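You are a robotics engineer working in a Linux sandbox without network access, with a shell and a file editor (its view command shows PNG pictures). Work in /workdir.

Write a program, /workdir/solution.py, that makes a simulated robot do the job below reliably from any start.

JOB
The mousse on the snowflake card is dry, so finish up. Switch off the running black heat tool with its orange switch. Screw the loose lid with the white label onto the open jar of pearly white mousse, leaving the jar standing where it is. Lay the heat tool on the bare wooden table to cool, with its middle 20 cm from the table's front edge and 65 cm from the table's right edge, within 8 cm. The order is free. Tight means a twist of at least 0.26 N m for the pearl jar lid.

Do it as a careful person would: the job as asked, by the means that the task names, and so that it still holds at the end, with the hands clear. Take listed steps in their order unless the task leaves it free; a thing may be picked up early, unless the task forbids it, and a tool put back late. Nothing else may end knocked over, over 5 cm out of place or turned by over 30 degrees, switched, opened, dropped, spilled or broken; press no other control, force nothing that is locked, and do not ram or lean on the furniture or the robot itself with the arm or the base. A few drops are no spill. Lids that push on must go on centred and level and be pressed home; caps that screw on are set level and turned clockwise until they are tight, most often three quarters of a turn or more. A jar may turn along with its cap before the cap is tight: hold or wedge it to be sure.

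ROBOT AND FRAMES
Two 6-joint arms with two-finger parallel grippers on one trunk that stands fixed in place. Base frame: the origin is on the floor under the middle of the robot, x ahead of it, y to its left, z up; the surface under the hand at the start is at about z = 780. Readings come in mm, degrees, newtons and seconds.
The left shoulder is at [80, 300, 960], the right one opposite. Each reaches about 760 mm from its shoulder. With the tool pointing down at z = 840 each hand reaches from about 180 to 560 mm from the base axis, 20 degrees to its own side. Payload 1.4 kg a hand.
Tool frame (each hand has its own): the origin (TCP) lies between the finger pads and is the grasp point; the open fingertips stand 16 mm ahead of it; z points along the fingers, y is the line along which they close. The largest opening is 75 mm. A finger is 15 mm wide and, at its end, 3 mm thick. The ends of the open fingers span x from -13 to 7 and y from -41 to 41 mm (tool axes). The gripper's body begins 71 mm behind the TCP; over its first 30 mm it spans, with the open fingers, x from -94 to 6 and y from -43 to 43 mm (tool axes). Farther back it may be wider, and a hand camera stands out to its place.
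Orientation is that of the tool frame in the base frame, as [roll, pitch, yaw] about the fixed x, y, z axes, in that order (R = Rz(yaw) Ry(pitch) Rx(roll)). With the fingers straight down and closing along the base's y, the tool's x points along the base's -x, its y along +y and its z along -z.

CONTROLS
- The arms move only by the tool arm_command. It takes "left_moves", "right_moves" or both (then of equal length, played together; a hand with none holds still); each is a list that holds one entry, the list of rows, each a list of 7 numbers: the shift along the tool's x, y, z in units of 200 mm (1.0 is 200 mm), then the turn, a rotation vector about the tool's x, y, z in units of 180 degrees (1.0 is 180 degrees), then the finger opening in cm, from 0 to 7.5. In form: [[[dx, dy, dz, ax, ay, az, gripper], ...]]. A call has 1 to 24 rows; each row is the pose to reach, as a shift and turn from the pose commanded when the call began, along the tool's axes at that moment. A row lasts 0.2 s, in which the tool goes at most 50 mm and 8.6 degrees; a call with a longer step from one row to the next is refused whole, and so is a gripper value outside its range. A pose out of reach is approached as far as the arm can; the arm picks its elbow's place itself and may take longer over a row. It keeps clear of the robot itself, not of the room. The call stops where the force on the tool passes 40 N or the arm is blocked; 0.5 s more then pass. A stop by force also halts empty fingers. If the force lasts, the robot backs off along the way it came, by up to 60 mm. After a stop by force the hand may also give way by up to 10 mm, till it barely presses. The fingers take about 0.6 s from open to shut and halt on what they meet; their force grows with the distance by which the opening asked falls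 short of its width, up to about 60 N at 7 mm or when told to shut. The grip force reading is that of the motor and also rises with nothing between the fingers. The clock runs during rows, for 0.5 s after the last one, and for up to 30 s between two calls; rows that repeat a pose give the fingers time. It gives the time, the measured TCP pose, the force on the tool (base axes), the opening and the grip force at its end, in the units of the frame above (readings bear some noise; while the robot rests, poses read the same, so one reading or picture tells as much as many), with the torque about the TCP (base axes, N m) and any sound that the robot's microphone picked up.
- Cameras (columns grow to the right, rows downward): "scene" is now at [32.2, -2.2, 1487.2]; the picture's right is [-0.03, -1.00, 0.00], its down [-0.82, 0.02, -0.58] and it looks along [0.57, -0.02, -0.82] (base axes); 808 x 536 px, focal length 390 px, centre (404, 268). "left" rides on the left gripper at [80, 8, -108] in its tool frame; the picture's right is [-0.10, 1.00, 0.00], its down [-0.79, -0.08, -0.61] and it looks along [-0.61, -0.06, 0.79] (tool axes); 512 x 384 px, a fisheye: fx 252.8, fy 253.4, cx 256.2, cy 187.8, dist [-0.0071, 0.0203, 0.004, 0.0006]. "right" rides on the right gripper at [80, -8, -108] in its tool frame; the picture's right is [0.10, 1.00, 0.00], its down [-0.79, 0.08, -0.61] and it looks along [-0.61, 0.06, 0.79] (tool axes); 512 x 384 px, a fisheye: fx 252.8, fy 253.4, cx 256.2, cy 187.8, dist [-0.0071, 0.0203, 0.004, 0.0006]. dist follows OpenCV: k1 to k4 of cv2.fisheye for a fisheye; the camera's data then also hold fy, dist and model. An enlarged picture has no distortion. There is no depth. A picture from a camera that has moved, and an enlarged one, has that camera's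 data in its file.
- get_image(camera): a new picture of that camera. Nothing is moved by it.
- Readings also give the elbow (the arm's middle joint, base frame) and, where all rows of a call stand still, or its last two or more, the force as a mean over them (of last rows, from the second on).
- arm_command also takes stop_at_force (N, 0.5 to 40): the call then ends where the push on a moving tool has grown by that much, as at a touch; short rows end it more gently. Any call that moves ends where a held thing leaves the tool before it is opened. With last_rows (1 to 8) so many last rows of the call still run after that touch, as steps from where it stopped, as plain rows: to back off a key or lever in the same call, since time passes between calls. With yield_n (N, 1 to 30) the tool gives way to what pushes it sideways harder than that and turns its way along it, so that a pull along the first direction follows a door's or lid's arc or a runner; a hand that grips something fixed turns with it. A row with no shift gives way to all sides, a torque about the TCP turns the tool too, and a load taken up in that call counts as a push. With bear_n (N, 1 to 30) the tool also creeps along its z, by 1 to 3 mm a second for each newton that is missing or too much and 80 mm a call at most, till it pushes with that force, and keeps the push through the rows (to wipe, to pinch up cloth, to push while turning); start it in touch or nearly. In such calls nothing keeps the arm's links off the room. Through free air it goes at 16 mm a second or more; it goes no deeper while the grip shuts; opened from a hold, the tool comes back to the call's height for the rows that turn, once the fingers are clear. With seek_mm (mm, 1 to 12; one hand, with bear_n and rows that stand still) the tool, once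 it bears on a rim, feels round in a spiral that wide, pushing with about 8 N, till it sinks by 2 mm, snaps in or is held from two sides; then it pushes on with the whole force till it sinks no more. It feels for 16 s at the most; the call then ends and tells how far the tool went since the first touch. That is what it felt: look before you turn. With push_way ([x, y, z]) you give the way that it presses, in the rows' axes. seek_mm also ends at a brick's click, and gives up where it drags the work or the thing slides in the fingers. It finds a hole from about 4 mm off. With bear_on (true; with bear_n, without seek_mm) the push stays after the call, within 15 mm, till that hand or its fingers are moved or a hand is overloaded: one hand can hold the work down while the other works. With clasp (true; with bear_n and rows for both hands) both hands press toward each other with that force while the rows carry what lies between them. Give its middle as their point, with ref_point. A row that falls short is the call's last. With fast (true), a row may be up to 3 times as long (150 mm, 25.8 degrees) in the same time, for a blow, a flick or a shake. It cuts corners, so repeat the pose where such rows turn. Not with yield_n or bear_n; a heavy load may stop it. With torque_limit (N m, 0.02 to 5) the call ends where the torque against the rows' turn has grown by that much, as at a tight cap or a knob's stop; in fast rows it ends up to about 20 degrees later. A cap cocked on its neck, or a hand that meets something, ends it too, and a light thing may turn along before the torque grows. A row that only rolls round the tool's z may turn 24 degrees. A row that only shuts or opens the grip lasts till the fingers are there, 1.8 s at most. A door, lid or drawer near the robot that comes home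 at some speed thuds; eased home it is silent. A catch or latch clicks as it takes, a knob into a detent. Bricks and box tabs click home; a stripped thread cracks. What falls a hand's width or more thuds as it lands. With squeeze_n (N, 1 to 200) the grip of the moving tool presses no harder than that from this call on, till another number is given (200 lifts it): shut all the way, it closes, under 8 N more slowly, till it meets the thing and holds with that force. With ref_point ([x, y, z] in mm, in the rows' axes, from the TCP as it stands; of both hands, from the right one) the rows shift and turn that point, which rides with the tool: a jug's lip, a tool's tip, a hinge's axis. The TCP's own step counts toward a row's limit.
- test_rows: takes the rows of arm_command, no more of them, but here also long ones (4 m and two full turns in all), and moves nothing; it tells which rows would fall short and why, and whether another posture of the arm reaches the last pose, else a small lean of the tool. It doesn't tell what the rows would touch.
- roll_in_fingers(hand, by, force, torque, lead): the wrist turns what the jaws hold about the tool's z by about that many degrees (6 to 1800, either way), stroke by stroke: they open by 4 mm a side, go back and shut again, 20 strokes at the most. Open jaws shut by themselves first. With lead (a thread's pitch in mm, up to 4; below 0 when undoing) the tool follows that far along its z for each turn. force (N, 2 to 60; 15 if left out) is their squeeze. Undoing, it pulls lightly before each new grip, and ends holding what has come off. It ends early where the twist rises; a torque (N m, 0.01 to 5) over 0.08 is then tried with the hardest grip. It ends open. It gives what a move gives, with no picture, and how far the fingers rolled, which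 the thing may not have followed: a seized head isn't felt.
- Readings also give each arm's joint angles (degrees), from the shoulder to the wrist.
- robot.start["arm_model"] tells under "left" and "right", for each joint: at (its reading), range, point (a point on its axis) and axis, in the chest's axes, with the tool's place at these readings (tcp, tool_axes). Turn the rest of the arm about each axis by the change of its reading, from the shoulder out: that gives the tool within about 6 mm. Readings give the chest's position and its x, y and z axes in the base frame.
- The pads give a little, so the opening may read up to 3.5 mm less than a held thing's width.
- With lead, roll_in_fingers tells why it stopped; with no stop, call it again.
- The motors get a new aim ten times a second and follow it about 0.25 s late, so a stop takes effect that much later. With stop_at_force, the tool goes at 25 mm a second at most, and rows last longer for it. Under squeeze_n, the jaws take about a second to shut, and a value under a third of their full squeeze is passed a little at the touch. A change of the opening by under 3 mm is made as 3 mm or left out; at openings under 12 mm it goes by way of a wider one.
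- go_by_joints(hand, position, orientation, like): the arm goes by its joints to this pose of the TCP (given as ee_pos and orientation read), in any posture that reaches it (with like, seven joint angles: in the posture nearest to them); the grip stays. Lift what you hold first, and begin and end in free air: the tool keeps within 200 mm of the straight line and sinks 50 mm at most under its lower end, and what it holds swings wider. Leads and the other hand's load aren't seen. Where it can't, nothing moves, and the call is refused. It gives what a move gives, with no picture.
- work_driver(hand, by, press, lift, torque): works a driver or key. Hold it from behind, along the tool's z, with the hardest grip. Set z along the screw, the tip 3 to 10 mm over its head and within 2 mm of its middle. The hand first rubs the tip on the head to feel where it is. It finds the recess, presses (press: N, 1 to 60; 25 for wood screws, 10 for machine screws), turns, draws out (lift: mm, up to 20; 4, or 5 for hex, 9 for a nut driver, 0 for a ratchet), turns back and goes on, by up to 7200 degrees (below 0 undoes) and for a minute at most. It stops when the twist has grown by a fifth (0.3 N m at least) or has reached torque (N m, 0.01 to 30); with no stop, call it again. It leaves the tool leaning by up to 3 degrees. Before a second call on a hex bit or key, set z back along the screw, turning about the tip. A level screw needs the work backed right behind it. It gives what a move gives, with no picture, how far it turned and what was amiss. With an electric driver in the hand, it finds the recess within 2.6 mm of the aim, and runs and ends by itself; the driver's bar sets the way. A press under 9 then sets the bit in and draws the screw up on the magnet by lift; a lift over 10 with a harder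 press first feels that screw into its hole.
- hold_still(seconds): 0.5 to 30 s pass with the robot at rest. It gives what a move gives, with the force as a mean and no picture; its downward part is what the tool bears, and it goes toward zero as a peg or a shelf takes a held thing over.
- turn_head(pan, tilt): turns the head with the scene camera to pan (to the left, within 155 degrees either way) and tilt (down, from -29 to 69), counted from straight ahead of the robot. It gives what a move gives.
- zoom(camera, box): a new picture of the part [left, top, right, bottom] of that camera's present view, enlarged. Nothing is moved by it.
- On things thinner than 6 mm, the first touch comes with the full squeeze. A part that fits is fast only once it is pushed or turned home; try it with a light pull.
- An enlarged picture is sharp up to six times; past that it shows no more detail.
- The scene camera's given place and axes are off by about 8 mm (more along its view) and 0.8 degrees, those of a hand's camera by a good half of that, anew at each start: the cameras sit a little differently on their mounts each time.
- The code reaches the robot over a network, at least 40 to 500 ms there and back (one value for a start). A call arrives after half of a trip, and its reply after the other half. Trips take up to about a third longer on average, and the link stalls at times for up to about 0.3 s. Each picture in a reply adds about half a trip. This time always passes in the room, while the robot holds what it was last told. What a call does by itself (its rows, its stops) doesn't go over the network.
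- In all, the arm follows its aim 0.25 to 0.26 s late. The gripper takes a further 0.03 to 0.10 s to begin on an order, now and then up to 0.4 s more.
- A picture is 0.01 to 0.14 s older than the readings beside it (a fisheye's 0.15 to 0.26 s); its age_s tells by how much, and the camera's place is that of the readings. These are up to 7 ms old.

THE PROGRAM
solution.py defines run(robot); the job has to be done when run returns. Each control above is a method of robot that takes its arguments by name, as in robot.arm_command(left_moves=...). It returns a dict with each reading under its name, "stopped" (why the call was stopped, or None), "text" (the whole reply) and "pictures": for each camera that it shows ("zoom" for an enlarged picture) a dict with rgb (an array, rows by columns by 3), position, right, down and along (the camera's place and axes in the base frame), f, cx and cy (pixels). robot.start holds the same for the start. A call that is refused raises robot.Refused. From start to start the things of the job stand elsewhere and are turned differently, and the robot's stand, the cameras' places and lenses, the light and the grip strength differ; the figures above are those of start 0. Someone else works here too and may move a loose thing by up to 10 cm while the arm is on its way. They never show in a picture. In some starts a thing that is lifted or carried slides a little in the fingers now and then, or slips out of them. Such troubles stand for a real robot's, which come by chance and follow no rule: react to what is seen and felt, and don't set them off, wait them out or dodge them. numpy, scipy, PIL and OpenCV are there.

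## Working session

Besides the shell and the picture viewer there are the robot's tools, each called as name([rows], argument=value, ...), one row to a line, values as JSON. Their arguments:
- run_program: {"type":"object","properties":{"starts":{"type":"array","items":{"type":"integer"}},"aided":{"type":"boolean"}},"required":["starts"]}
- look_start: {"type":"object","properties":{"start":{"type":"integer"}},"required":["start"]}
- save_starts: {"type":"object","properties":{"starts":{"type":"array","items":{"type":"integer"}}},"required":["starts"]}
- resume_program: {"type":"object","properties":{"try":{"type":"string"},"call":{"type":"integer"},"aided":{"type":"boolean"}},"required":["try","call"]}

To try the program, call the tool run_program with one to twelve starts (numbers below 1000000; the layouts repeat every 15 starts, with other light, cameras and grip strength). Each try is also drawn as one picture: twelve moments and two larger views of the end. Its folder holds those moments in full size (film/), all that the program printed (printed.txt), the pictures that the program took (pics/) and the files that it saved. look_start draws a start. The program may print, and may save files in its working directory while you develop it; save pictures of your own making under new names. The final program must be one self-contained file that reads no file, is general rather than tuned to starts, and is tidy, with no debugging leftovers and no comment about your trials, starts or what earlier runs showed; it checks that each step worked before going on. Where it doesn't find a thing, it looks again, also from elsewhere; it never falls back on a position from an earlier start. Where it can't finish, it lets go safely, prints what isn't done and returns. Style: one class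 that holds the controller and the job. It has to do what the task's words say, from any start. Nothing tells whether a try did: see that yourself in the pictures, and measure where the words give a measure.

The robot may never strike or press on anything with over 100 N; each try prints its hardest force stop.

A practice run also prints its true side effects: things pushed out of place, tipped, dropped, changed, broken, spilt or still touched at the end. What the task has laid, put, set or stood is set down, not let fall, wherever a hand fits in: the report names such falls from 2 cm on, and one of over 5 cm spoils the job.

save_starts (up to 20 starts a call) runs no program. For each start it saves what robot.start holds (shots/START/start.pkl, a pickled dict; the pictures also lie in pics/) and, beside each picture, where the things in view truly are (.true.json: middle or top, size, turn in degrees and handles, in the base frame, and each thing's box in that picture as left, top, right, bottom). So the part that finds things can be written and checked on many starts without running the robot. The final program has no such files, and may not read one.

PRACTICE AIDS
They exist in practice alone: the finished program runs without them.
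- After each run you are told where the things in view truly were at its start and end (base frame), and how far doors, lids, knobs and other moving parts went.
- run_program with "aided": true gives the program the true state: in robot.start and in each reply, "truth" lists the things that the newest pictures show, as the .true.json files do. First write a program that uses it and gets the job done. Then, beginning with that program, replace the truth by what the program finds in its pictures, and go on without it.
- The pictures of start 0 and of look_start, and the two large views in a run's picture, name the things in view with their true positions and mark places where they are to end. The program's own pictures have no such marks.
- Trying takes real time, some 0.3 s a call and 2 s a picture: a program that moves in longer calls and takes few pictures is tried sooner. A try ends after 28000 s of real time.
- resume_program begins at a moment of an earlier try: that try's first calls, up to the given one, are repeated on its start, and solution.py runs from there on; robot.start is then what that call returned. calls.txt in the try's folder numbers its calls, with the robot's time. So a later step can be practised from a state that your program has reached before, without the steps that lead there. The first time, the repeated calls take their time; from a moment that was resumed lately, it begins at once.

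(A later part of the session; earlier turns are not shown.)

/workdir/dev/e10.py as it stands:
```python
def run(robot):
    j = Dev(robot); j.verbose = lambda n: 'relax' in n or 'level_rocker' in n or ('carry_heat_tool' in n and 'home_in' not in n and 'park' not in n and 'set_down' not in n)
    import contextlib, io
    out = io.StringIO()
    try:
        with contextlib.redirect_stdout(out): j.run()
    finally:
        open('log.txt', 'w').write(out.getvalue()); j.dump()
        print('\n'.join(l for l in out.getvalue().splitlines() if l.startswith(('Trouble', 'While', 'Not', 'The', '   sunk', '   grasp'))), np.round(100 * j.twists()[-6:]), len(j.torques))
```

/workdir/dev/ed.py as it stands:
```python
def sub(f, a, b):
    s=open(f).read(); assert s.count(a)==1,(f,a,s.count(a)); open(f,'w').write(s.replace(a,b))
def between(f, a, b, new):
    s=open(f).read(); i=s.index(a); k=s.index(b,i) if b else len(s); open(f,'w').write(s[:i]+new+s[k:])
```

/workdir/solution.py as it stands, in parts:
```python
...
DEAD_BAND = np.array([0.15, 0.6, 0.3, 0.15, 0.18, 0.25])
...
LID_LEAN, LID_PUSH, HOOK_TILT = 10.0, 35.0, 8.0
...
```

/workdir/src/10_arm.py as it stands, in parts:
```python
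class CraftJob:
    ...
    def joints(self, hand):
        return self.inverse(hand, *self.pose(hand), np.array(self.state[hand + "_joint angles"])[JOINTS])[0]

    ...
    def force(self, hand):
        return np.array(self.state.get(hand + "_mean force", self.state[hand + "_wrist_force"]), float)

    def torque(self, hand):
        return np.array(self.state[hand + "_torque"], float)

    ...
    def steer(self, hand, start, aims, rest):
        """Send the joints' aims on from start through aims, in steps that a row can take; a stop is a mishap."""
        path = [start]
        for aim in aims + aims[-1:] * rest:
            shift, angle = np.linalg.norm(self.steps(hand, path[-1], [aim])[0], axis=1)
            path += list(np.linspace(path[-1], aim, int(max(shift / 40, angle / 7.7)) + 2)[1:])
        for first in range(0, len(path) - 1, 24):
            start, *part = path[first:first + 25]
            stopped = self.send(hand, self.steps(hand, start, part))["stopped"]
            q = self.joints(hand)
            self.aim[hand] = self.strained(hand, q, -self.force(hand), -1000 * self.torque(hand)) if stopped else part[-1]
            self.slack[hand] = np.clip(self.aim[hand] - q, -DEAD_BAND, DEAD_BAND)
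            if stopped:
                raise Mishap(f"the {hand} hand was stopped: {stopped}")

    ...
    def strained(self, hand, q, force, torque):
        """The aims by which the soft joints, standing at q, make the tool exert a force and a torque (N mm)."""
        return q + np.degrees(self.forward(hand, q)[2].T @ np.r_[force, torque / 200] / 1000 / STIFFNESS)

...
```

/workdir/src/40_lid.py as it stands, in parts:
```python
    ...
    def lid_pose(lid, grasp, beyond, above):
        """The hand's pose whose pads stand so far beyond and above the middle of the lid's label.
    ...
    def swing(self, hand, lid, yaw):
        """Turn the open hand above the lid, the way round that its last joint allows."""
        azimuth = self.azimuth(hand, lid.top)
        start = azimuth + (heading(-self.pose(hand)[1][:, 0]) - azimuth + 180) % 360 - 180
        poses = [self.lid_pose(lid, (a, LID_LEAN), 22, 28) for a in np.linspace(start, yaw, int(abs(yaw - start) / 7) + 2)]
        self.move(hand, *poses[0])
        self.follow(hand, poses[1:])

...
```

```bash
cd /workdir && cp -r src src_ctx6 && awk 'length > 120 {print FILENAME": "FNR": "length}' src/*.py; grep -n "print" src/*.py; python3 -m pyflakes --version 2>/dev/null; ls runs | tail -5; ls runs/039* | head -30
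```

```text
src/10_arm.py: 111: 122
src/40_lid.py: 239: 123
src/50_job.py:11:                    print(f"While clearing the {hand} hand: {trouble}")
src/50_job.py:20:                print(f"Trouble: {trouble}")
src/50_job.py:34:        print("Not done: " + "; ".join(undone) if undone else "The job is done.")
039_start115
039_start116
039_start117
039_start118
039_start119
runs/039_start107:
calls.txt
data.pkl
film
film.png
log.txt
pics
printed.txt
solution.py

runs/039_start112:
calls.txt
data.pkl
film
film.png
log.txt
pics
printed.txt
solution.py

runs/039_start113:
calls.txt
data.pkl
film
film.png
log.txt
pics
printed.txt
solution.py
```

```bash
cd /workdir && cat > /tmp/ed1.py <<'EOF'
import sys; sys.path.insert(0,'dev')
from ed import *
sub('src/10_arm.py', '''            q = self.joints(hand)
            self.aim[hand] = self.strained(hand, q, -self.force(hand), -1000 * self.torque(hand)) if stopped else part[-1]
            self.slack[hand] = np.clip(self.aim[hand] - q, -DEAD_BAND, DEAD_BAND)
''', '''            q = self.joints(hand)
            aim = self.strained(hand, q, -self.force(hand), -1000 * self.torque(hand)) if stopped else part[-1]
            self.aim[hand], self.slack[hand] = aim, np.clip(aim - q, -DEAD_BAND, DEAD_BAND)
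''')
sub('src/40_lid.py', '''        poses = [self.lid_pose(lid, (a, LID_LEAN), 22, 28) for a in np.linspace(start, yaw, int(abs(yaw - start) / 7) + 2)]
''', '''        yaws = np.linspace(start, yaw, int(abs(yaw - start) / 7) + 2)
        poses = [self.lid_pose(lid, (angle, LID_LEAN), 22, 28) for angle in yaws]
''')
EOF
python3 /tmp/ed1.py
cat > dev/final.sh <<'EOF'
#!/bin/bash
cd /workdir; { cat src/[0-8]*.py; printf '\n\ndef run(robot):\n    CraftJob(robot).run()\n'; } > solution.py; python3 -m py_compile solution.py; awk 'length > 120' solution.py; wc -l solution.py
EOF
chmod +x dev/final.sh; dev/mk.sh dev/e10.py
```

```text
(no output)
```

run_program(starts=[2015,3112,40433,5129,61235,7346,81452,9563,104674,11785,120896,13907])

```text
start 2015: the program ran to its end; ended at 249 s after 284 calls; force stops 0; side effects: none; picture: runs/040_start2015/film.png
truly, at the start (base frame, mm): heat tool switch middle [517.0, -103.0, 841.0], turned to 14.0 degrees (shut 0.0, open 14.0); pearl mousse jar middle [348.0, 41.0, 795.0], turned -45.0 degrees; heat tool middle [541.0, -78.0, 813.0], turned 45.0 degrees; craft table middle [602.0, 0.0, 390.0], turned -90.0 degrees; plain teal card middle [495.0, 385.0, 780.0], its own corners [[436.0, 451.0, 780.0], [446.0, 311.0, 780.0], [554.0, 319.0, 780.0], [544.0, 459.0, 780.0]], 100% lying open; pearl jar lid middle [340.0, 160.0, 787.0], turned -90.0 degrees; craft spatula middle [300.0, 404.0, 786.0], turned -90.0 degrees; heat tool cord middle [555.0, -409.0, 788.0]; right tape strip middle [583.0, -132.0, 789.0], turned -90.0 degrees; white card middle [630.0, 390.0, 780.0], its own corners [[582.0, 464.0, 780.0], [570.0, 325.0, 780.0], [678.0, 316.0, 780.0], [690.0, 455.0, 780.0]], 100% lying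 open; wire stand middle [582.0, -102.0, 813.0], turned to 0.0 degrees (shut 0.0, open 65.0); snowflake stencil middle [577.0, -57.0, 787.0], turned -84.0 degrees; heat tool plug middle [580.0, -575.0, 828.0], turned -90.0 degrees; left tape strip middle [543.0, 4.0, 789.0], turned -90.0 degrees; teal snowflake card middle [612.0, 46.0, 787.0], its own corners [[525.0, 62.0, 787.0], [618.0, -43.0, 788.0], [698.0, 29.0, 787.0], [606.0, 134.0, 787.0]], 100% lying open; brown gift tag middle [750.0, 370.0, 781.0], turned -82.0 degrees
truly, at the end (base frame, mm): heat tool switch middle [359.0, -219.0, 834.0], turned to -0.1 degrees (shut 0.0, open 14.0); pearl mousse jar middle [353.0, 37.0, 795.0], turned -62.0 degrees; heat tool middle [354.0, -185.0, 806.0], turned 97.0 degrees; craft table middle [602.0, 0.0, 390.0], turned -90.0 degrees; craft spatula middle [300.0, 404.0, 786.0], turned -90.0 degrees; plain teal card middle [495.0, 385.0, 780.0], its own corners [[436.0, 451.0, 780.0], [446.0, 311.0, 780.0], [554.0, 319.0, 780.0], [544.0, 459.0, 780.0]], 100% lying open; wire stand middle [398.0, -168.0, 804.0], turned to 0.0 degrees (shut 0.0, open 65.0); heat tool cord middle [561.0, -448.0, 787.0]; heat tool plug middle [580.0, -575.0, 828.0], turned -90.0 degrees; white card middle [630.0, 390.0, 780.0], its own corners [[582.0, 464.0, 780.0], [570.0, 325.0, 780.0], [678.0, 316.0, 780.0], [690.0, 455.0, 780.0]], 100% lying open; pearl jar lid middle [353.0, 37.0, 806.0], turned -17.0 degrees; cotton rag middle [545.0, 696.0, 781.0], its own corners [[427.0, 809.0, 781.0], [428.0, 593.0, 781.0], [647.0, 592.0, 781.0], [647.0, 807.0, 782.0]], 100% lying open; right tape strip middle [583.0, -132.0, 789.0], turned -90.0 degrees
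truly, parts that move: heat tool switch turns from 0 (shut) to 14 (open) degrees: 14 at the start, -2.7 to 14 on the way, -0.1 at the end; wire stand turns from 0 (shut) to 65 (open) degrees: 0 at the start, 0 to 0 on the way, 0 at the end
   grasp left [-26.5  10. ]
The job is done. [21. 23. 30. 31. 34. 35.] 22

start 3112: the program ran to its end; ended at 348 s after 272 calls; force stops 0; side effects: none; picture: runs/040_start3112/film.png
truly, at the start (base frame, mm): heat tool switch middle [617.0, -103.0, 841.0], turned to 14.0 degrees (shut 0.0, open 14.0); pearl mousse jar middle [432.0, 69.0, 795.0], turned 82.0 degrees; heat tool middle [641.0, -78.0, 813.0], turned 45.0 degrees; craft table middle [702.0, 0.0, 390.0], turned -90.0 degrees; craft spatula middle [400.0, 404.0, 786.0], turned -90.0 degrees; pearl jar lid middle [440.0, 160.0, 787.0], turned -90.0 degrees; plain teal card middle [595.0, 385.0, 780.0], its own corners [[536.0, 451.0, 780.0], [546.0, 311.0, 780.0], [654.0, 319.0, 780.0], [644.0, 459.0, 780.0]], 100% lying open; heat tool cord middle [655.0, -409.0, 788.0]; right tape strip middle [683.0, -132.0, 789.0], turned -90.0 degrees; wire stand middle [682.0, -102.0, 813.0], turned to 0.0 degrees (shut 0.0, open 65.0); white card middle [730.0, 390.0, 780.0], its own corners [[682.0, 464.0, 780.0], [670.0, 325.0, 780.0], [778.0, 316.0, 780.0], [790.0, 455.0, 780.0]], 100% lying open; snowflake stencil middle [677.0, -57.0, 787.0], turned -84.0 degrees; left tape strip middle [643.0, 4.0, 789.0], turned -90.0 degrees; heat tool plug middle [680.0, -575.0, 828.0], turned -90.0 degrees; teal snowflake card middle [712.0, 46.0, 787.0], its own corners [[625.0, 62.0, 787.0], [718.0, -43.0, 788.0], [798.0, 29.0, 787.0], [706.0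, 134.0, 787.0]], 100% lying open
truly, at the end (base frame, mm): heat tool switch middle [439.0, -245.0, 834.0], turned to -0.1 degrees (shut 0.0, open 14.0); pearl mousse jar middle [455.0, 81.0, 795.0], turned 45.0 degrees; heat tool middle [446.0, -211.0, 806.0], turned 76.0 degrees; craft table middle [702.0, 0.0, 390.0], turned -90.0 degrees; craft spatula middle [400.0, 404.0, 786.0], turned -90.0 degrees; wire stand middle [493.0, -211.0, 804.0], turned to 0.0 degrees (shut 0.0, open 65.0); plain teal card middle [595.0, 385.0, 780.0], its own corners [[536.0, 451.0, 780.0], [546.0, 311.0, 780.0], [654.0, 319.0, 780.0], [644.0, 459.0, 780.0]], 100% lying open; pearl jar lid middle [455.0, 81.0, 806.0], turned -39.0 degrees; heat tool cord middle [633.0, -450.0, 788.0]
truly, parts that move: heat tool switch turns from 0 (shut) to 14 (open) degrees: 14 at the start, -2.4 to 14 on the way, -0.1 at the end; wire stand turns from 0 (shut) to 65 (open) degrees: 0 at the start, 0 to 0 on the way, 0 at the end
   grasp left [41. 10.]
The job is done. [21. 26. 32. 30. 34. 33.] 26

start 40433: the program ran to its end; ended at 271 s after 272 calls; force stops 0; side effects: none; picture: runs/040_start40433/film.png
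truly, at the start (base frame, mm): heat tool switch middle [617.0, -53.0, 841.0], turned to 14.0 degrees (shut 0.0, open 14.0); pearl mousse jar middle [477.0, 96.0, 795.0], turned -6.0 degrees; heat tool middle [641.0, -28.0, 813.0], turned 45.0 degrees; craft table middle [702.0, 50.0, 390.0], turned -90.0 degrees; pearl jar lid middle [440.0, 210.0, 787.0], turned -90.0 degrees; craft spatula middle [400.0, 454.0, 786.0], turned -90.0 degrees; plain teal card middle [595.0, 435.0, 780.0], its own corners [[536.0, 501.0, 780.0], [546.0, 361.0, 780.0], [654.0, 369.0, 780.0], [644.0, 509.0, 780.0]], 100% lying open; heat tool cord middle [655.0, -359.0, 788.0]; left tape strip middle [643.0, 54.0, 789.0], turned -90.0 degrees; heat tool plug middle [680.0, -525.0, 828.0], turned -90.0 degrees; right tape strip middle [683.0, -82.0, 789.0], turned -90.0 degrees; white card middle [730.0, 440.0, 780.0], its own corners [[682.0, 514.0, 780.0], [670.0, 375.0, 780.0], [778.0, 366.0, 780.0], [790.0, 505.0, 780.0]], 100% lying open; wire stand middle [682.0, -52.0, 813.0], turned to 0.0 degrees (shut 0.0, open 65.0); teal snowflake card middle [712.0, 96.0, 787.0], its own corners [[625.0, 112.0, 787.0], [718.0, 7.0, 788.0], [798.0, 79.0, 787.0], [706.0, 184.0, 787.0]], 100% lying open; snowflake stencil middle [677.0, -7.0, 787.0], turned -84.0 degrees; glass craft mat middle [733.0, 41.0, 783.0], turned -90.0 degrees
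truly, at the end (base frame, mm): heat tool switch middle [434.0, -196.0, 834.0], turned to -0.1 degrees (shut 0.0, open 14.0); pearl mousse jar middle [487.0, 97.0, 795.0], turned -22.0 degrees; heat tool middle [444.0, -162.0, 806.0], turned 72.0 degrees; craft table middle [702.0, 50.0, 390.0], turned -90.0 degrees; craft spatula middle [400.0, 454.0, 786.0], turned -90.0 degrees; wire stand middle [491.0, -166.0, 804.0], turned to 0.0 degrees (shut 0.0, open 65.0); plain teal card middle [595.0, 435.0, 780.0], its own corners [[536.0, 501.0, 780.0], [546.0, 361.0, 780.0], [654.0, 369.0, 780.0], [644.0, 509.0, 780.0]], 100% lying open; heat tool cord middle [619.0, -398.0, 788.0]; pearl jar lid middle [487.0, 97.0, 806.0], turned -20.0 degrees; heat tool plug middle [680.0, -525.0, 828.0], turned -90.0 degrees
truly, parts that move: heat tool switch turns from 0 (shut) to 14 (open) degrees: 14 at the start, -1.9 to 14 on the way, -0.1 at the end; wire stand turns from 0 (shut) to 65 (open) degrees: 0 at the start, 0 to 0 on the way, 0 at the end
   grasp left [-12.8  10. ]
The job is done. [ 9. 35. 38. 27. 31. 30.] 22

start 5129: the program ran to its end; ended at 301 s after 333 calls; force stops 0; side effects: none; picture: runs/040_start5129/film.png
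truly, at the start (base frame, mm): heat tool switch middle [517.0, -103.0, 841.0], turned to 14.0 degrees (shut 0.0, open 14.0); pearl mousse jar middle [277.0, 72.0, 795.0], turned 4.0 degrees; heat tool middle [541.0, -78.0, 813.0], turned 45.0 degrees; craft table middle [602.0, 0.0, 390.0], turned -90.0 degrees; plain teal card middle [495.0, 385.0, 780.0], its own corners [[436.0, 451.0, 780.0], [446.0, 311.0, 780.0], [554.0, 319.0, 780.0], [544.0, 459.0, 780.0]], 100% lying open; pearl jar lid middle [340.0, 160.0, 787.0], turned -90.0 degrees; craft spatula middle [300.0, 404.0, 786.0], turned -90.0 degrees; heat tool cord middle [555.0, -409.0, 788.0]; right tape strip middle [583.0, -132.0, 789.0], turned -90.0 degrees; white card middle [630.0, 390.0, 780.0], its own corners [[582.0, 464.0, 780.0], [570.0, 325.0, 780.0], [678.0, 316.0, 780.0], [690.0, 455.0, 780.0]], 100% lying open; wire stand middle [582.0, -102.0, 813.0], turned to 0.0 degrees (shut 0.0, open 65.0); snowflake stencil middle [577.0, -57.0, 787.0], turned -84.0 degrees; heat tool plug middle [580.0, -575.0, 828.0], turned -90.0 degrees; left tape strip middle [543.0, 4.0, 789.0], turned -90.0 degrees; teal snowflake card middle [612.0, 46.0, 787.0], its own corners [[525.0, 62.0, 787.0], [618.0, -43.0, 788.0], [698.0, 29.0, 787.0], [606.0, 134.0, 787.0]], 100% lying open; brown gift tag middle [750.0, 370.0, 781.0], turned -82.0 degrees
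truly, at the end (base frame, mm): heat tool switch middle [354.0, -265.0, 834.0], turned to -0.1 degrees (shut 0.0, open 14.0); pearl mousse jar middle [287.0, 64.0, 795.0], turned -17.0 degrees; heat tool middle [359.0, -231.0, 806.0], turned 82.0 degrees; craft table middle [602.0, 0.0, 390.0], turned -90.0 degrees; craft spatula middle [300.0, 404.0, 786.0], turned -90.0 degrees; wire stand middle [406.0, -226.0, 807.0], turned to -0.0 degrees (shut 0.0, open 65.0); plain teal card middle [495.0, 385.0, 780.0], its own corners [[436.0, 451.0, 780.0], [446.0, 311.0, 780.0], [554.0, 319.0, 780.0], [544.0, 459.0, 780.0]], 100% lying open; heat tool cord middle [550.0, -458.0, 787.0]; pearl jar lid middle [287.0, 64.0, 806.0], turned -36.0 degrees; heat tool plug middle [580.0, -575.0, 828.0], turned -90.0 degrees; white card middle [630.0, 390.0, 780.0], its own corners [[582.0, 464.0, 780.0], [570.0, 325.0, 780.0], [678.0, 316.0, 780.0], [690.0, 455.0, 780.0]], 100% lying open; cotton rag middle [545.0, 696.0, 781.0], its own corners [[427.0, 809.0, 781.0], [428.0, 593.0, 781.0], [647.0, 592.0, 781.0], [647.0, 807.0, 782.0]], 100% lying open; right tape strip middle [583.0, -132.0, 789.0], turned -90.0 degrees
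truly, parts that move: heat tool switch turns from 0 (shut) to 14 (open) degrees: 14 at the start, -2.2 to 14 on the way, -0.1 at the end; wire stand turns from 0 (shut) to 65 (open) degrees: 0 at the start, 0 to 0 on the way, -0 at the end
   grasp left [-24.2  10. ]
The job is done. [32. 25. 28. 28. 25. 29.] 28

start 61235: the program ran to its end; ended at 399 s after 318 calls; force stops 0; side effects: none; picture: runs/040_start61235/film.png
truly, at the start (base frame, mm): heat tool switch middle [517.0, -103.0, 841.0], turned to 14.0 degrees (shut 0.0, open 14.0); pearl mousse jar middle [348.0, 41.0, 795.0], turned -45.0 degrees; heat tool middle [541.0, -78.0, 813.0], turned 45.0 degrees; craft table middle [602.0, 0.0, 390.0], turned -90.0 degrees; plain teal card middle [495.0, 385.0, 780.0], its own corners [[436.0, 451.0, 780.0], [446.0, 311.0, 780.0], [554.0, 319.0, 780.0], [544.0, 459.0, 780.0]], 100% lying open; pearl jar lid middle [340.0, 160.0, 787.0], turned -90.0 degrees; craft spatula middle [300.0, 404.0, 786.0], turned -90.0 degrees; heat tool cord middle [555.0, -409.0, 788.0]; right tape strip middle [583.0, -132.0, 789.0], turned -90.0 degrees; white card middle [630.0, 390.0, 780.0], its own corners [[582.0, 464.0, 780.0], [570.0, 325.0, 780.0], [678.0, 316.0, 780.0], [690.0, 455.0, 780.0]], 100% lying open; wire stand middle [582.0, -102.0, 813.0], turned to 0.0 degrees (shut 0.0, open 65.0); snowflake stencil middle [577.0, -57.0, 787.0], turned -84.0 degrees; heat tool plug middle [580.0, -575.0, 828.0], turned -90.0 degrees; left tape strip middle [543.0, 4.0, 789.0], turned -90.0 degrees; teal snowflake card middle [612.0, 46.0, 787.0], its own corners [[525.0, 62.0, 787.0], [618.0, -43.0, 788.0], [698.0, 29.0, 787.0], [606.0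, 134.0, 787.0]], 100% lying open; brown gift tag middle [750.0, 370.0, 781.0], turned -82.0 degrees
truly, at the end (base frame, mm): heat tool switch middle [360.0, -220.0, 834.0], turned to -0.1 degrees (shut 0.0, open 14.0); pearl mousse jar middle [349.0, 44.0, 795.0], turned -82.0 degrees; heat tool middle [357.0, -185.0, 806.0], turned 93.0 degrees; craft table middle [602.0, 0.0, 390.0], turned -90.0 degrees; craft spatula middle [300.0, 404.0, 786.0], turned -90.0 degrees; plain teal card middle [495.0, 385.0, 780.0], its own corners [[436.0, 451.0, 780.0], [446.0, 311.0, 780.0], [554.0, 319.0, 780.0], [544.0, 459.0, 780.0]], 100% lying open; wire stand middle [402.0, -172.0, 804.0], turned to 0.0 degrees (shut 0.0, open 65.0); heat tool cord middle [557.0, -447.0, 788.0]; heat tool plug middle [580.0, -575.0, 828.0], turned -90.0 degrees; pearl jar lid middle [349.0, 44.0, 806.0], turned -43.0 degrees; white card middle [630.0, 390.0, 780.0], its own corners [[582.0, 464.0, 780.0], [570.0, 325.0, 780.0], [678.0, 316.0, 780.0], [690.0, 455.0, 780.0]], 100% lying open; cotton rag middle [545.0, 696.0, 781.0], its own corners [[427.0, 809.0, 781.0], [428.0, 593.0, 781.0], [647.0, 592.0, 781.0], [647.0, 807.0, 782.0]], 100% lying open; right tape strip middle [584.0, -132.0, 789.0], turned -90.0 degrees
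truly, parts that move: heat tool switch turns from 0 (shut) to 14 (open) degrees: 14 at the start, -2.2 to 14 on the way, -0.1 at the end; wire stand turns from 0 (shut) to 65 (open) degrees: 0 at the start, 0 to 0 on the way, 0 at the end
Trouble: the right hand was stopped: stopped in row 10 (right hand): the held thing left the tool; the commanded pose is now the measured one
   grasp left [-28.4  10. ]
The job is done. [25. 28. 28. 28. 27. 29.] 34

start 7346: the program ran to its end; ended at 338 s after 334 calls; force stops 0; side effects: none; picture: runs/040_start7346/film.png
truly, at the start (base frame, mm): heat tool switch middle [517.0, -103.0, 841.0], turned to 14.0 degrees (shut 0.0, open 14.0); pearl mousse jar middle [312.0, 26.0, 795.0], turned -48.0 degrees; heat tool middle [541.0, -78.0, 813.0], turned 45.0 degrees; craft table middle [602.0, 0.0, 390.0], turned -90.0 degrees; plain teal card middle [495.0, 385.0, 780.0], its own corners [[436.0, 451.0, 780.0], [446.0, 311.0, 780.0], [554.0, 319.0, 780.0], [544.0, 459.0, 780.0]], 100% lying open; pearl jar lid middle [340.0, 160.0, 787.0], turned -90.0 degrees; craft spatula middle [300.0, 404.0, 786.0], turned -90.0 degrees; heat tool cord middle [555.0, -409.0, 788.0]; right tape strip middle [583.0, -132.0, 789.0], turned -90.0 degrees; white card middle [630.0, 390.0, 780.0], its own corners [[582.0, 464.0, 780.0], [570.0, 325.0, 780.0], [678.0, 316.0, 780.0], [690.0, 455.0, 780.0]], 100% lying open; wire stand middle [582.0, -102.0, 813.0], turned to 0.0 degrees (shut 0.0, open 65.0); snowflake stencil middle [577.0, -57.0, 787.0], turned -84.0 degrees; heat tool plug middle [580.0, -575.0, 828.0], turned -90.0 degrees; left tape strip middle [543.0, 4.0, 789.0], turned -90.0 degrees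; teal snowflake card middle [612.0, 46.0, 787.0], its own corners [[525.0, 62.0, 787.0], [618.0, -43.0, 788.0], [698.0, 29.0, 787.0], [606.0, 134.0, 787.0]], 100% lying open; brown gift tag middle [750.0, 370.0, 781.0], turned -82.0 degrees
truly, at the end (base frame, mm): heat tool switch middle [369.0, -217.0, 834.0], turned to -0.1 degrees (shut 0.0, open 14.0); pearl mousse jar middle [322.0, 26.0, 795.0], turned -87.0 degrees; heat tool middle [368.0, -182.0, 806.0], turned 89.0 degrees; craft table middle [602.0, 0.0, 390.0], turned -90.0 degrees; craft spatula middle [300.0, 404.0, 786.0], turned -90.0 degrees; plain teal card middle [495.0, 385.0, 780.0], its own corners [[436.0, 451.0, 780.0], [446.0, 311.0, 780.0], [554.0, 319.0, 780.0], [544.0, 459.0, 780.0]], 100% lying open; wire stand middle [414.0, -171.0, 804.0], turned to 0.0 degrees (shut 0.0, open 65.0); heat tool cord middle [557.0, -447.0, 788.0]; heat tool plug middle [580.0, -575.0, 828.0], turned -90.0 degrees; white card middle [630.0, 390.0, 780.0], its own corners [[582.0, 464.0, 780.0], [570.0, 325.0, 780.0], [678.0, 316.0, 780.0], [690.0, 455.0, 780.0]], 100% lying open; pearl jar lid middle [322.0, 26.0, 806.0], turned -66.0 degrees; cotton rag middle [545.0, 696.0, 781.0], its own corners [[427.0, 809.0, 781.0], [428.0, 593.0, 781.0], [647.0, 592.0, 781.0], [647.0, 807.0, 782.0]], 100% lying open; right tape strip middle [583.0, -132.0, 789.0], turned -90.0 degrees
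truly, parts that move: heat tool switch turns from 0 (shut) to 14 (open) degrees: 14 at the start, -2.5 to 14 on the way, -0.1 at the end; wire stand turns from 0 (shut) to 65 (open) degrees: 0 at the start, 0 to 0 on the way, 0 at the end
   grasp left [-27.3  10. ]
The job is done. [22. 22. 26. 28. 29. 32.] 35

start 81452: the program ran to its end; ended at 318 s after 324 calls; force stops 0; side effects: none; picture: runs/040_start81452/film.png
truly, at the start (base frame, mm): heat tool switch middle [617.0, -153.0, 841.0], turned to 14.0 degrees (shut 0.0, open 14.0); pearl mousse jar middle [420.0, -60.0, 795.0], turned 141.0 degrees; heat tool middle [641.0, -128.0, 813.0], turned 45.0 degrees; craft table middle [702.0, -50.0, 390.0], turned -90.0 degrees; craft spatula middle [400.0, 354.0, 786.0], turned -90.0 degrees; pearl jar lid middle [440.0, 110.0, 787.0], turned -90.0 degrees; plain teal card middle [595.0, 335.0, 780.0], its own corners [[536.0, 401.0, 780.0], [546.0, 261.0, 780.0], [654.0, 269.0, 780.0], [644.0, 409.0, 780.0]], 100% lying open; heat tool cord middle [655.0, -459.0, 788.0]; right tape strip middle [683.0, -182.0, 789.0], turned -90.0 degrees; wire stand middle [682.0, -152.0, 813.0], turned to 0.0 degrees (shut 0.0, open 65.0); white card middle [730.0, 340.0, 780.0], its own corners [[682.0, 414.0, 780.0], [670.0, 275.0, 780.0], [778.0, 266.0, 780.0], [790.0, 405.0, 780.0]], 100% lying open; snowflake stencil middle [677.0, -107.0, 787.0], turned -84.0 degrees; left tape strip middle [643.0, -46.0, 789.0], turned -90.0 degrees; glass craft mat middle [733.0, -59.0, 783.0], turned -90.0 degrees; far tape strip middle [763.0, -85.0, 789.0], turned -90.0 degrees; heat tool plug middle [680.0, -625.0, 828.0], turned -90.0 degrees
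truly, at the end (base frame, mm): heat tool switch middle [435.0, -282.0, 834.0], turned to -0.1 degrees (shut 0.0, open 14.0); pearl mousse jar middle [410.0, -74.0, 795.0], turned 101.0 degrees; heat tool middle [448.0, -249.0, 806.0], turned 66.0 degrees; craft table middle [702.0, -50.0, 390.0], turned -90.0 degrees; craft spatula middle [400.0, 354.0, 786.0], turned -90.0 degrees; wire stand middle [494.0, -257.0, 804.0], turned to 0.0 degrees (shut 0.0, open 65.0); plain teal card middle [595.0, 335.0, 780.0], its own corners [[536.0, 401.0, 780.0], [546.0, 261.0, 780.0], [654.0, 269.0, 780.0], [644.0, 409.0, 780.0]], 100% lying open; pearl jar lid middle [410.0, -74.0, 806.0], turned -50.0 degrees; heat tool cord middle [611.0, -491.0, 788.0]
truly, parts that move: heat tool switch turns from 0 (shut) to 14 (open) degrees: 14 at the start, -1.6 to 14 on the way, -0.1 at the end; wire stand turns from 0 (shut) to 65 (open) degrees: 0 at the start, 0 to 0 on the way, 0 at the end
Trouble: the right hand was stopped: stopped in row 7 (right hand): the held thing left the tool; the commanded pose is now the measured one
   grasp left [-26.6  18. ]
The job is done. [26. 28. 23. 22. 25. 29.] 36

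start 9563: the program ran to its end; ended at 282 s after 245 calls; force stops 0; side effects: none; picture: runs/040_start9563/film.png
truly, at the start (base frame, mm): heat tool switch middle [617.0, -53.0, 841.0], turned to 14.0 degrees (shut 0.0, open 14.0); pearl mousse jar middle [477.0, 96.0, 795.0], turned -6.0 degrees; heat tool middle [641.0, -28.0, 813.0], turned 45.0 degrees; craft table middle [702.0, 50.0, 390.0], turned -90.0 degrees; pearl jar lid middle [440.0, 210.0, 787.0], turned -90.0 degrees; craft spatula middle [400.0, 454.0, 786.0], turned -90.0 degrees; plain teal card middle [595.0, 435.0, 780.0], its own corners [[536.0, 501.0, 780.0], [546.0, 361.0, 780.0], [654.0, 369.0, 780.0], [644.0, 509.0, 780.0]], 100% lying open; heat tool cord middle [655.0, -359.0, 788.0]; left tape strip middle [643.0, 54.0, 789.0], turned -90.0 degrees; heat tool plug middle [680.0, -525.0, 828.0], turned -90.0 degrees; right tape strip middle [683.0, -82.0, 789.0], turned -90.0 degrees; white card middle [730.0, 440.0, 780.0], its own corners [[682.0, 514.0, 780.0], [670.0, 375.0, 780.0], [778.0, 366.0, 780.0], [790.0, 505.0, 780.0]], 100% lying open; wire stand middle [682.0, -52.0, 813.0], turned to 0.0 degrees (shut 0.0, open 65.0); teal snowflake card middle [712.0, 96.0, 787.0], its own corners [[625.0, 112.0, 787.0], [718.0, 7.0, 788.0], [798.0, 79.0, 787.0], [706.0, 184.0, 787.0]], 100% lying open; snowflake stencil middle [677.0, -7.0, 787.0], turned -84.0 degrees; glass craft mat middle [733.0, 41.0, 783.0], turned -90.0 degrees
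truly, at the end (base frame, mm): heat tool switch middle [450.0, -165.0, 834.0], turned to 14.0 degrees (shut 0.0, open 14.0); pearl mousse jar middle [479.0, 96.0, 795.0], turned -12.0 degrees; heat tool middle [443.0, -131.0, 806.0], turned 99.0 degrees; craft table middle [702.0, 50.0, 390.0], turned -90.0 degrees; craft spatula middle [400.0, 454.0, 786.0], turned -90.0 degrees; plain teal card middle [595.0, 435.0, 780.0], its own corners [[536.0, 501.0, 780.0], [546.0, 361.0, 780.0], [654.0, 369.0, 780.0], [644.0, 509.0, 780.0]], 100% lying open; wire stand middle [486.0, -112.0, 804.0], turned to 0.0 degrees (shut 0.0, open 65.0); pearl jar lid middle [479.0, 96.0, 806.0], turned -12.0 degrees; heat tool cord middle [657.0, -396.0, 788.0]; heat tool plug middle [680.0, -525.0, 828.0], turned -90.0 degrees
truly, parts that move: heat tool switch turns from 0 (shut) to 14 (open) degrees: 14 at the start, 14 to 14 on the way, 14 at the end; wire stand turns from 0 (shut) to 65 (open) degrees: 0 at the start, 0 to 0 on the way, 0 at the end
Trouble: the switch is out of reach
   grasp left [-15.9  10. ]
Trouble: the switch is out of reach
Not done: switching the heat tool off [ 8. 25. 28. 32. 31. 32.] 21

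start 104674: the program ran to its end; ended at 292 s after 302 calls; force stops 0; side effects: none; picture: runs/040_start104674/film.png
truly, at the start (base frame, mm): heat tool switch middle [567.0, -103.0, 841.0], turned to 14.0 degrees (shut 0.0, open 14.0); pearl mousse jar middle [365.0, 16.0, 795.0], turned -141.0 degrees; heat tool middle [591.0, -78.0, 813.0], turned 45.0 degrees; craft table middle [652.0, 0.0, 390.0], turned -90.0 degrees; pearl jar lid middle [390.0, 160.0, 787.0], turned -90.0 degrees; craft spatula middle [350.0, 404.0, 786.0], turned -90.0 degrees; plain teal card middle [545.0, 385.0, 780.0], its own corners [[486.0, 451.0, 780.0], [496.0, 311.0, 780.0], [604.0, 319.0, 780.0], [594.0, 459.0, 780.0]], 100% lying open; heat tool cord middle [605.0, -409.0, 788.0]; right tape strip middle [633.0, -132.0, 789.0], turned -90.0 degrees; white card middle [680.0, 390.0, 780.0], its own corners [[632.0, 464.0, 780.0], [620.0, 325.0, 780.0], [728.0, 316.0, 780.0], [740.0, 455.0, 780.0]], 100% lying open; wire stand middle [632.0, -102.0, 813.0], turned to 0.0 degrees (shut 0.0, open 65.0); snowflake stencil middle [627.0, -57.0, 787.0], turned -84.0 degrees; heat tool plug middle [630.0, -575.0, 828.0], turned -90.0 degrees; left tape strip middle [593.0, 4.0, 789.0], turned -90.0 degrees; teal snowflake card middle [662.0, 46.0, 787.0], its own corners [[575.0, 62.0, 787.0], [668.0, -43.0, 788.0], [748.0, 29.0, 787.0], [656.0, 134.0, 787.0]], 100% lying open; far tape strip middle [713.0, -35.0, 789.0], turned -90.0 degrees
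truly, at the end (base frame, mm): heat tool switch middle [394.0, -256.0, 834.0], turned to -0.1 degrees (shut 0.0, open 14.0); pearl mousse jar middle [374.0, 9.0, 795.0], turned -141.0 degrees; heat tool middle [399.0, -221.0, 806.0], turned 80.0 degrees; craft table middle [652.0, 0.0, 390.0], turned -90.0 degrees; craft spatula middle [350.0, 404.0, 786.0], turned -90.0 degrees; wire stand middle [446.0, -218.0, 804.0], turned to 0.0 degrees (shut 0.0, open 65.0); plain teal card middle [545.0, 385.0, 780.0], its own corners [[486.0, 451.0, 780.0], [496.0, 311.0, 780.0], [604.0, 319.0, 780.0], [594.0, 459.0, 780.0]], 100% lying open; heat tool cord middle [590.0, -455.0, 788.0]; heat tool plug middle [630.0, -575.0, 828.0], turned -90.0 degrees; pearl jar lid middle [374.0, 9.0, 806.0], turned -22.0 degrees; white card middle [680.0, 390.0, 780.0], its own corners [[632.0, 464.0, 780.0], [620.0, 325.0, 780.0], [728.0, 316.0, 780.0], [740.0, 455.0, 780.0]], 100% lying open
truly, parts that move: heat tool switch turns from 0 (shut) to 14 (open) degrees: 14 at the start, -2.4 to 14 on the way, -0.1 at the end; wire stand turns from 0 (shut) to 65 (open) degrees: 0 at the start, 0 to 0 on the way, 0 at the end
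Trouble: the right hand was stopped: stopped in row 14 (right hand): the held thing left the tool; the commanded pose is now the measured one
   grasp left [-21.5  10. ]
The job is done. [21. 23. 30. 33. 33. 35.] 23

start 11785: the program ran to its end; ended at 275 s after 291 calls; force stops 0; side effects: none; picture: runs/040_start11785/film.png
truly, at the start (base frame, mm): heat tool switch middle [567.0, -103.0, 841.0], turned to 14.0 degrees (shut 0.0, open 14.0); pearl mousse jar middle [413.0, -17.0, 795.0], turned -124.0 degrees; heat tool middle [591.0, -78.0, 813.0], turned 45.0 degrees; craft table middle [652.0, 0.0, 390.0], turned -90.0 degrees; pearl jar lid middle [390.0, 160.0, 787.0], turned -90.0 degrees; craft spatula middle [350.0, 404.0, 786.0], turned -90.0 degrees; plain teal card middle [545.0, 385.0, 780.0], its own corners [[486.0, 451.0, 780.0], [496.0, 311.0, 780.0], [604.0, 319.0, 780.0], [594.0, 459.0, 780.0]], 100% lying open; heat tool cord middle [605.0, -409.0, 788.0]; right tape strip middle [633.0, -132.0, 789.0], turned -90.0 degrees; white card middle [680.0, 390.0, 780.0], its own corners [[632.0, 464.0, 780.0], [620.0, 325.0, 780.0], [728.0, 316.0, 780.0], [740.0, 455.0, 780.0]], 100% lying open; wire stand middle [632.0, -102.0, 813.0], turned to 0.0 degrees (shut 0.0, open 65.0); snowflake stencil middle [627.0, -57.0, 787.0], turned -84.0 degrees; left tape strip middle [593.0, 4.0, 789.0], turned -90.0 degrees; heat tool plug middle [630.0, -575.0, 828.0], turned -90.0 degrees; teal snowflake card middle [662.0, 46.0, 787.0], its own corners [[575.0, 62.0, 787.0], [668.0, -43.0, 788.0], [748.0, 29.0, 787.0], [656.0, 134.0, 787.0]], 100% lying open; far tape strip middle [713.0, -35.0, 789.0], turned -90.0 degrees
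truly, at the end (base frame, mm): heat tool switch middle [397.0, -239.0, 834.0], turned to -0.1 degrees (shut 0.0, open 14.0); pearl mousse jar middle [415.0, -17.0, 795.0], turned -136.0 degrees; heat tool middle [389.0, -205.0, 806.0], turned 101.0 degrees; craft table middle [652.0, 0.0, 390.0], turned -90.0 degrees; craft spatula middle [350.0, 404.0, 786.0], turned -90.0 degrees; wire stand middle [431.0, -185.0, 804.0], turned to 0.0 degrees (shut 0.0, open 65.0); plain teal card middle [545.0, 385.0, 780.0], its own corners [[486.0, 451.0, 780.0], [496.0, 311.0, 780.0], [604.0, 319.0, 780.0], [594.0, 459.0, 780.0]], 100% lying open; heat tool cord middle [619.0, -452.0, 787.0]; heat tool plug middle [630.0, -575.0, 828.0], turned -90.0 degrees; pearl jar lid middle [415.0, -17.0, 806.0], turned -19.0 degrees; white card middle [680.0, 390.0, 780.0], its own corners [[632.0, 464.0, 780.0], [620.0, 325.0, 780.0], [728.0, 316.0, 780.0], [740.0, 455.0, 780.0]], 100% lying open
truly, parts that move: heat tool switch turns from 0 (shut) to 14 (open) degrees: 14 at the start, -2.7 to 14 on the way, -0.1 at the end; wire stand turns from 0 (shut) to 65 (open) degrees: 0 at the start, 0 to 0 on the way, 0 at the end
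   grasp left [-22.4  10. ]
The job is done. [31. 29. 28. 31. 26. 30.] 24

start 120896: the program ran to its end; ended at 345 s after 278 calls; force stops 0; side effects: none; picture: runs/040_start120896/film.png
truly, at the start (base frame, mm): heat tool switch middle [517.0, -103.0, 841.0], turned to 14.0 degrees (shut 0.0, open 14.0); pearl mousse jar middle [312.0, 26.0, 795.0], turned -48.0 degrees; heat tool middle [541.0, -78.0, 813.0], turned 45.0 degrees; craft table middle [602.0, 0.0, 390.0], turned -90.0 degrees; plain teal card middle [495.0, 385.0, 780.0], its own corners [[436.0, 451.0, 780.0], [446.0, 311.0, 780.0], [554.0, 319.0, 780.0], [544.0, 459.0, 780.0]], 100% lying open; pearl jar lid middle [340.0, 160.0, 787.0], turned -90.0 degrees; craft spatula middle [300.0, 404.0, 786.0], turned -90.0 degrees; heat tool cord middle [555.0, -409.0, 788.0]; right tape strip middle [583.0, -132.0, 789.0], turned -90.0 degrees; white card middle [630.0, 390.0, 780.0], its own corners [[582.0, 464.0, 780.0], [570.0, 325.0, 780.0], [678.0, 316.0, 780.0], [690.0, 455.0, 780.0]], 100% lying open; wire stand middle [582.0, -102.0, 813.0], turned to 0.0 degrees (shut 0.0, open 65.0); snowflake stencil middle [577.0, -57.0, 787.0], turned -84.0 degrees; heat tool plug middle [580.0, -575.0, 828.0], turned -90.0 degrees; left tape strip middle [543.0, 4.0, 789.0], turned -90.0 degrees; teal snowflake card middle [612.0, 46.0, 787.0], its own corners [[525.0, 62.0, 787.0], [618.0, -43.0, 788.0], [698.0, 29.0, 787.0], [606.0, 134.0, 787.0]], 100% lying open; brown gift tag middle [750.0, 370.0, 781.0], turned -82.0 degrees
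truly, at the end (base frame, mm): heat tool switch middle [354.0, -247.0, 834.0], turned to -0.1 degrees (shut 0.0, open 14.0); pearl mousse jar middle [322.0, 21.0, 795.0], turned -66.0 degrees; heat tool middle [358.0, -212.0, 806.0], turned 81.0 degrees; craft table middle [602.0, 0.0, 390.0], turned -90.0 degrees; craft spatula middle [300.0, 404.0, 786.0], turned -90.0 degrees; wire stand middle [405.0, -208.0, 804.0], turned to 0.0 degrees (shut 0.0, open 65.0); plain teal card middle [495.0, 385.0, 780.0], its own corners [[436.0, 451.0, 780.0], [446.0, 311.0, 780.0], [554.0, 319.0, 780.0], [544.0, 459.0, 780.0]], 100% lying open; heat tool cord middle [547.0, -452.0, 788.0]; heat tool plug middle [580.0, -575.0, 828.0], turned -90.0 degrees; white card middle [630.0, 390.0, 780.0], its own corners [[582.0, 464.0, 780.0], [570.0, 325.0, 780.0], [678.0, 316.0, 780.0], [690.0, 455.0, 780.0]], 100% lying open; pearl jar lid middle [322.0, 21.0, 806.0], turned -33.0 degrees; cotton rag middle [545.0, 696.0, 781.0], its own corners [[427.0, 809.0, 781.0], [428.0, 593.0, 781.0], [647.0, 592.0, 781.0], [647.0, 807.0, 782.0]], 100% lying open; right tape strip middle [583.0, -132.0, 789.0], turned -90.0 degrees
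truly, parts that move: heat tool switch turns from 0 (shut) to 14 (open) degrees: 14 at the start, -2.6 to 14 on the way, -0.1 at the end; wire stand turns from 0 (shut) to 65 (open) degrees: 0 at the start, 0 to 0 on the way, 0 at the end
   grasp left [-24.7  10. ]
The job is done. [27. 27. 29. 30. 31. 31.] 23

start 13907: the program ran to its end; ended at 255 s after 274 calls; force stops 0; side effects: none; picture: runs/040_start13907/film.png
truly, at the start (base frame, mm): heat tool switch middle [617.0, -153.0, 841.0], turned to 14.0 degrees (shut 0.0, open 14.0); pearl mousse jar middle [420.0, -60.0, 795.0], turned 141.0 degrees; heat tool middle [641.0, -128.0, 813.0], turned 45.0 degrees; craft table middle [702.0, -50.0, 390.0], turned -90.0 degrees; craft spatula middle [400.0, 354.0, 786.0], turned -90.0 degrees; pearl jar lid middle [440.0, 110.0, 787.0], turned -90.0 degrees; plain teal card middle [595.0, 335.0, 780.0], its own corners [[536.0, 401.0, 780.0], [546.0, 261.0, 780.0], [654.0, 269.0, 780.0], [644.0, 409.0, 780.0]], 100% lying open; heat tool cord middle [655.0, -459.0, 788.0]; right tape strip middle [683.0, -182.0, 789.0], turned -90.0 degrees; wire stand middle [682.0, -152.0, 813.0], turned to 0.0 degrees (shut 0.0, open 65.0); white card middle [730.0, 340.0, 780.0], its own corners [[682.0, 414.0, 780.0], [670.0, 275.0, 780.0], [778.0, 266.0, 780.0], [790.0, 405.0, 780.0]], 100% lying open; snowflake stencil middle [677.0, -107.0, 787.0], turned -84.0 degrees; left tape strip middle [643.0, -46.0, 789.0], turned -90.0 degrees; glass craft mat middle [733.0, -59.0, 783.0], turned -90.0 degrees; heat tool plug middle [680.0, -625.0, 828.0], turned -90.0 degrees; far tape strip middle [763.0, -85.0, 789.0], turned -90.0 degrees
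truly, at the end (base frame, mm): heat tool switch middle [440.0, -292.0, 834.0], turned to -0.1 degrees (shut 0.0, open 14.0); pearl mousse jar middle [419.0, -66.0, 795.0], turned 138.0 degrees; heat tool middle [451.0, -259.0, 806.0], turned 69.0 degrees; craft table middle [702.0, -50.0, 390.0], turned -90.0 degrees; craft spatula middle [400.0, 354.0, 786.0], turned -90.0 degrees; wire stand middle [498.0, -265.0, 804.0], turned to 0.0 degrees (shut 0.0, open 65.0); plain teal card middle [595.0, 335.0, 780.0], its own corners [[536.0, 401.0, 780.0], [546.0, 261.0, 780.0], [654.0, 269.0, 780.0], [644.0, 409.0, 780.0]], 100% lying open; pearl jar lid middle [419.0, -66.0, 806.0], turned -15.0 degrees; heat tool cord middle [625.0, -496.0, 788.0]
truly, parts that move: heat tool switch turns from 0 (shut) to 14 (open) degrees: 14 at the start, -3 to 14 on the way, -0.1 at the end; wire stand turns from 0 (shut) to 65 (open) degrees: 0 at the start, 0 to 0 on the way, 0 at the end
   grasp left [-26.3  18. ]
The job is done. [22. 27. 30. 31. 37. 34.] 23
```

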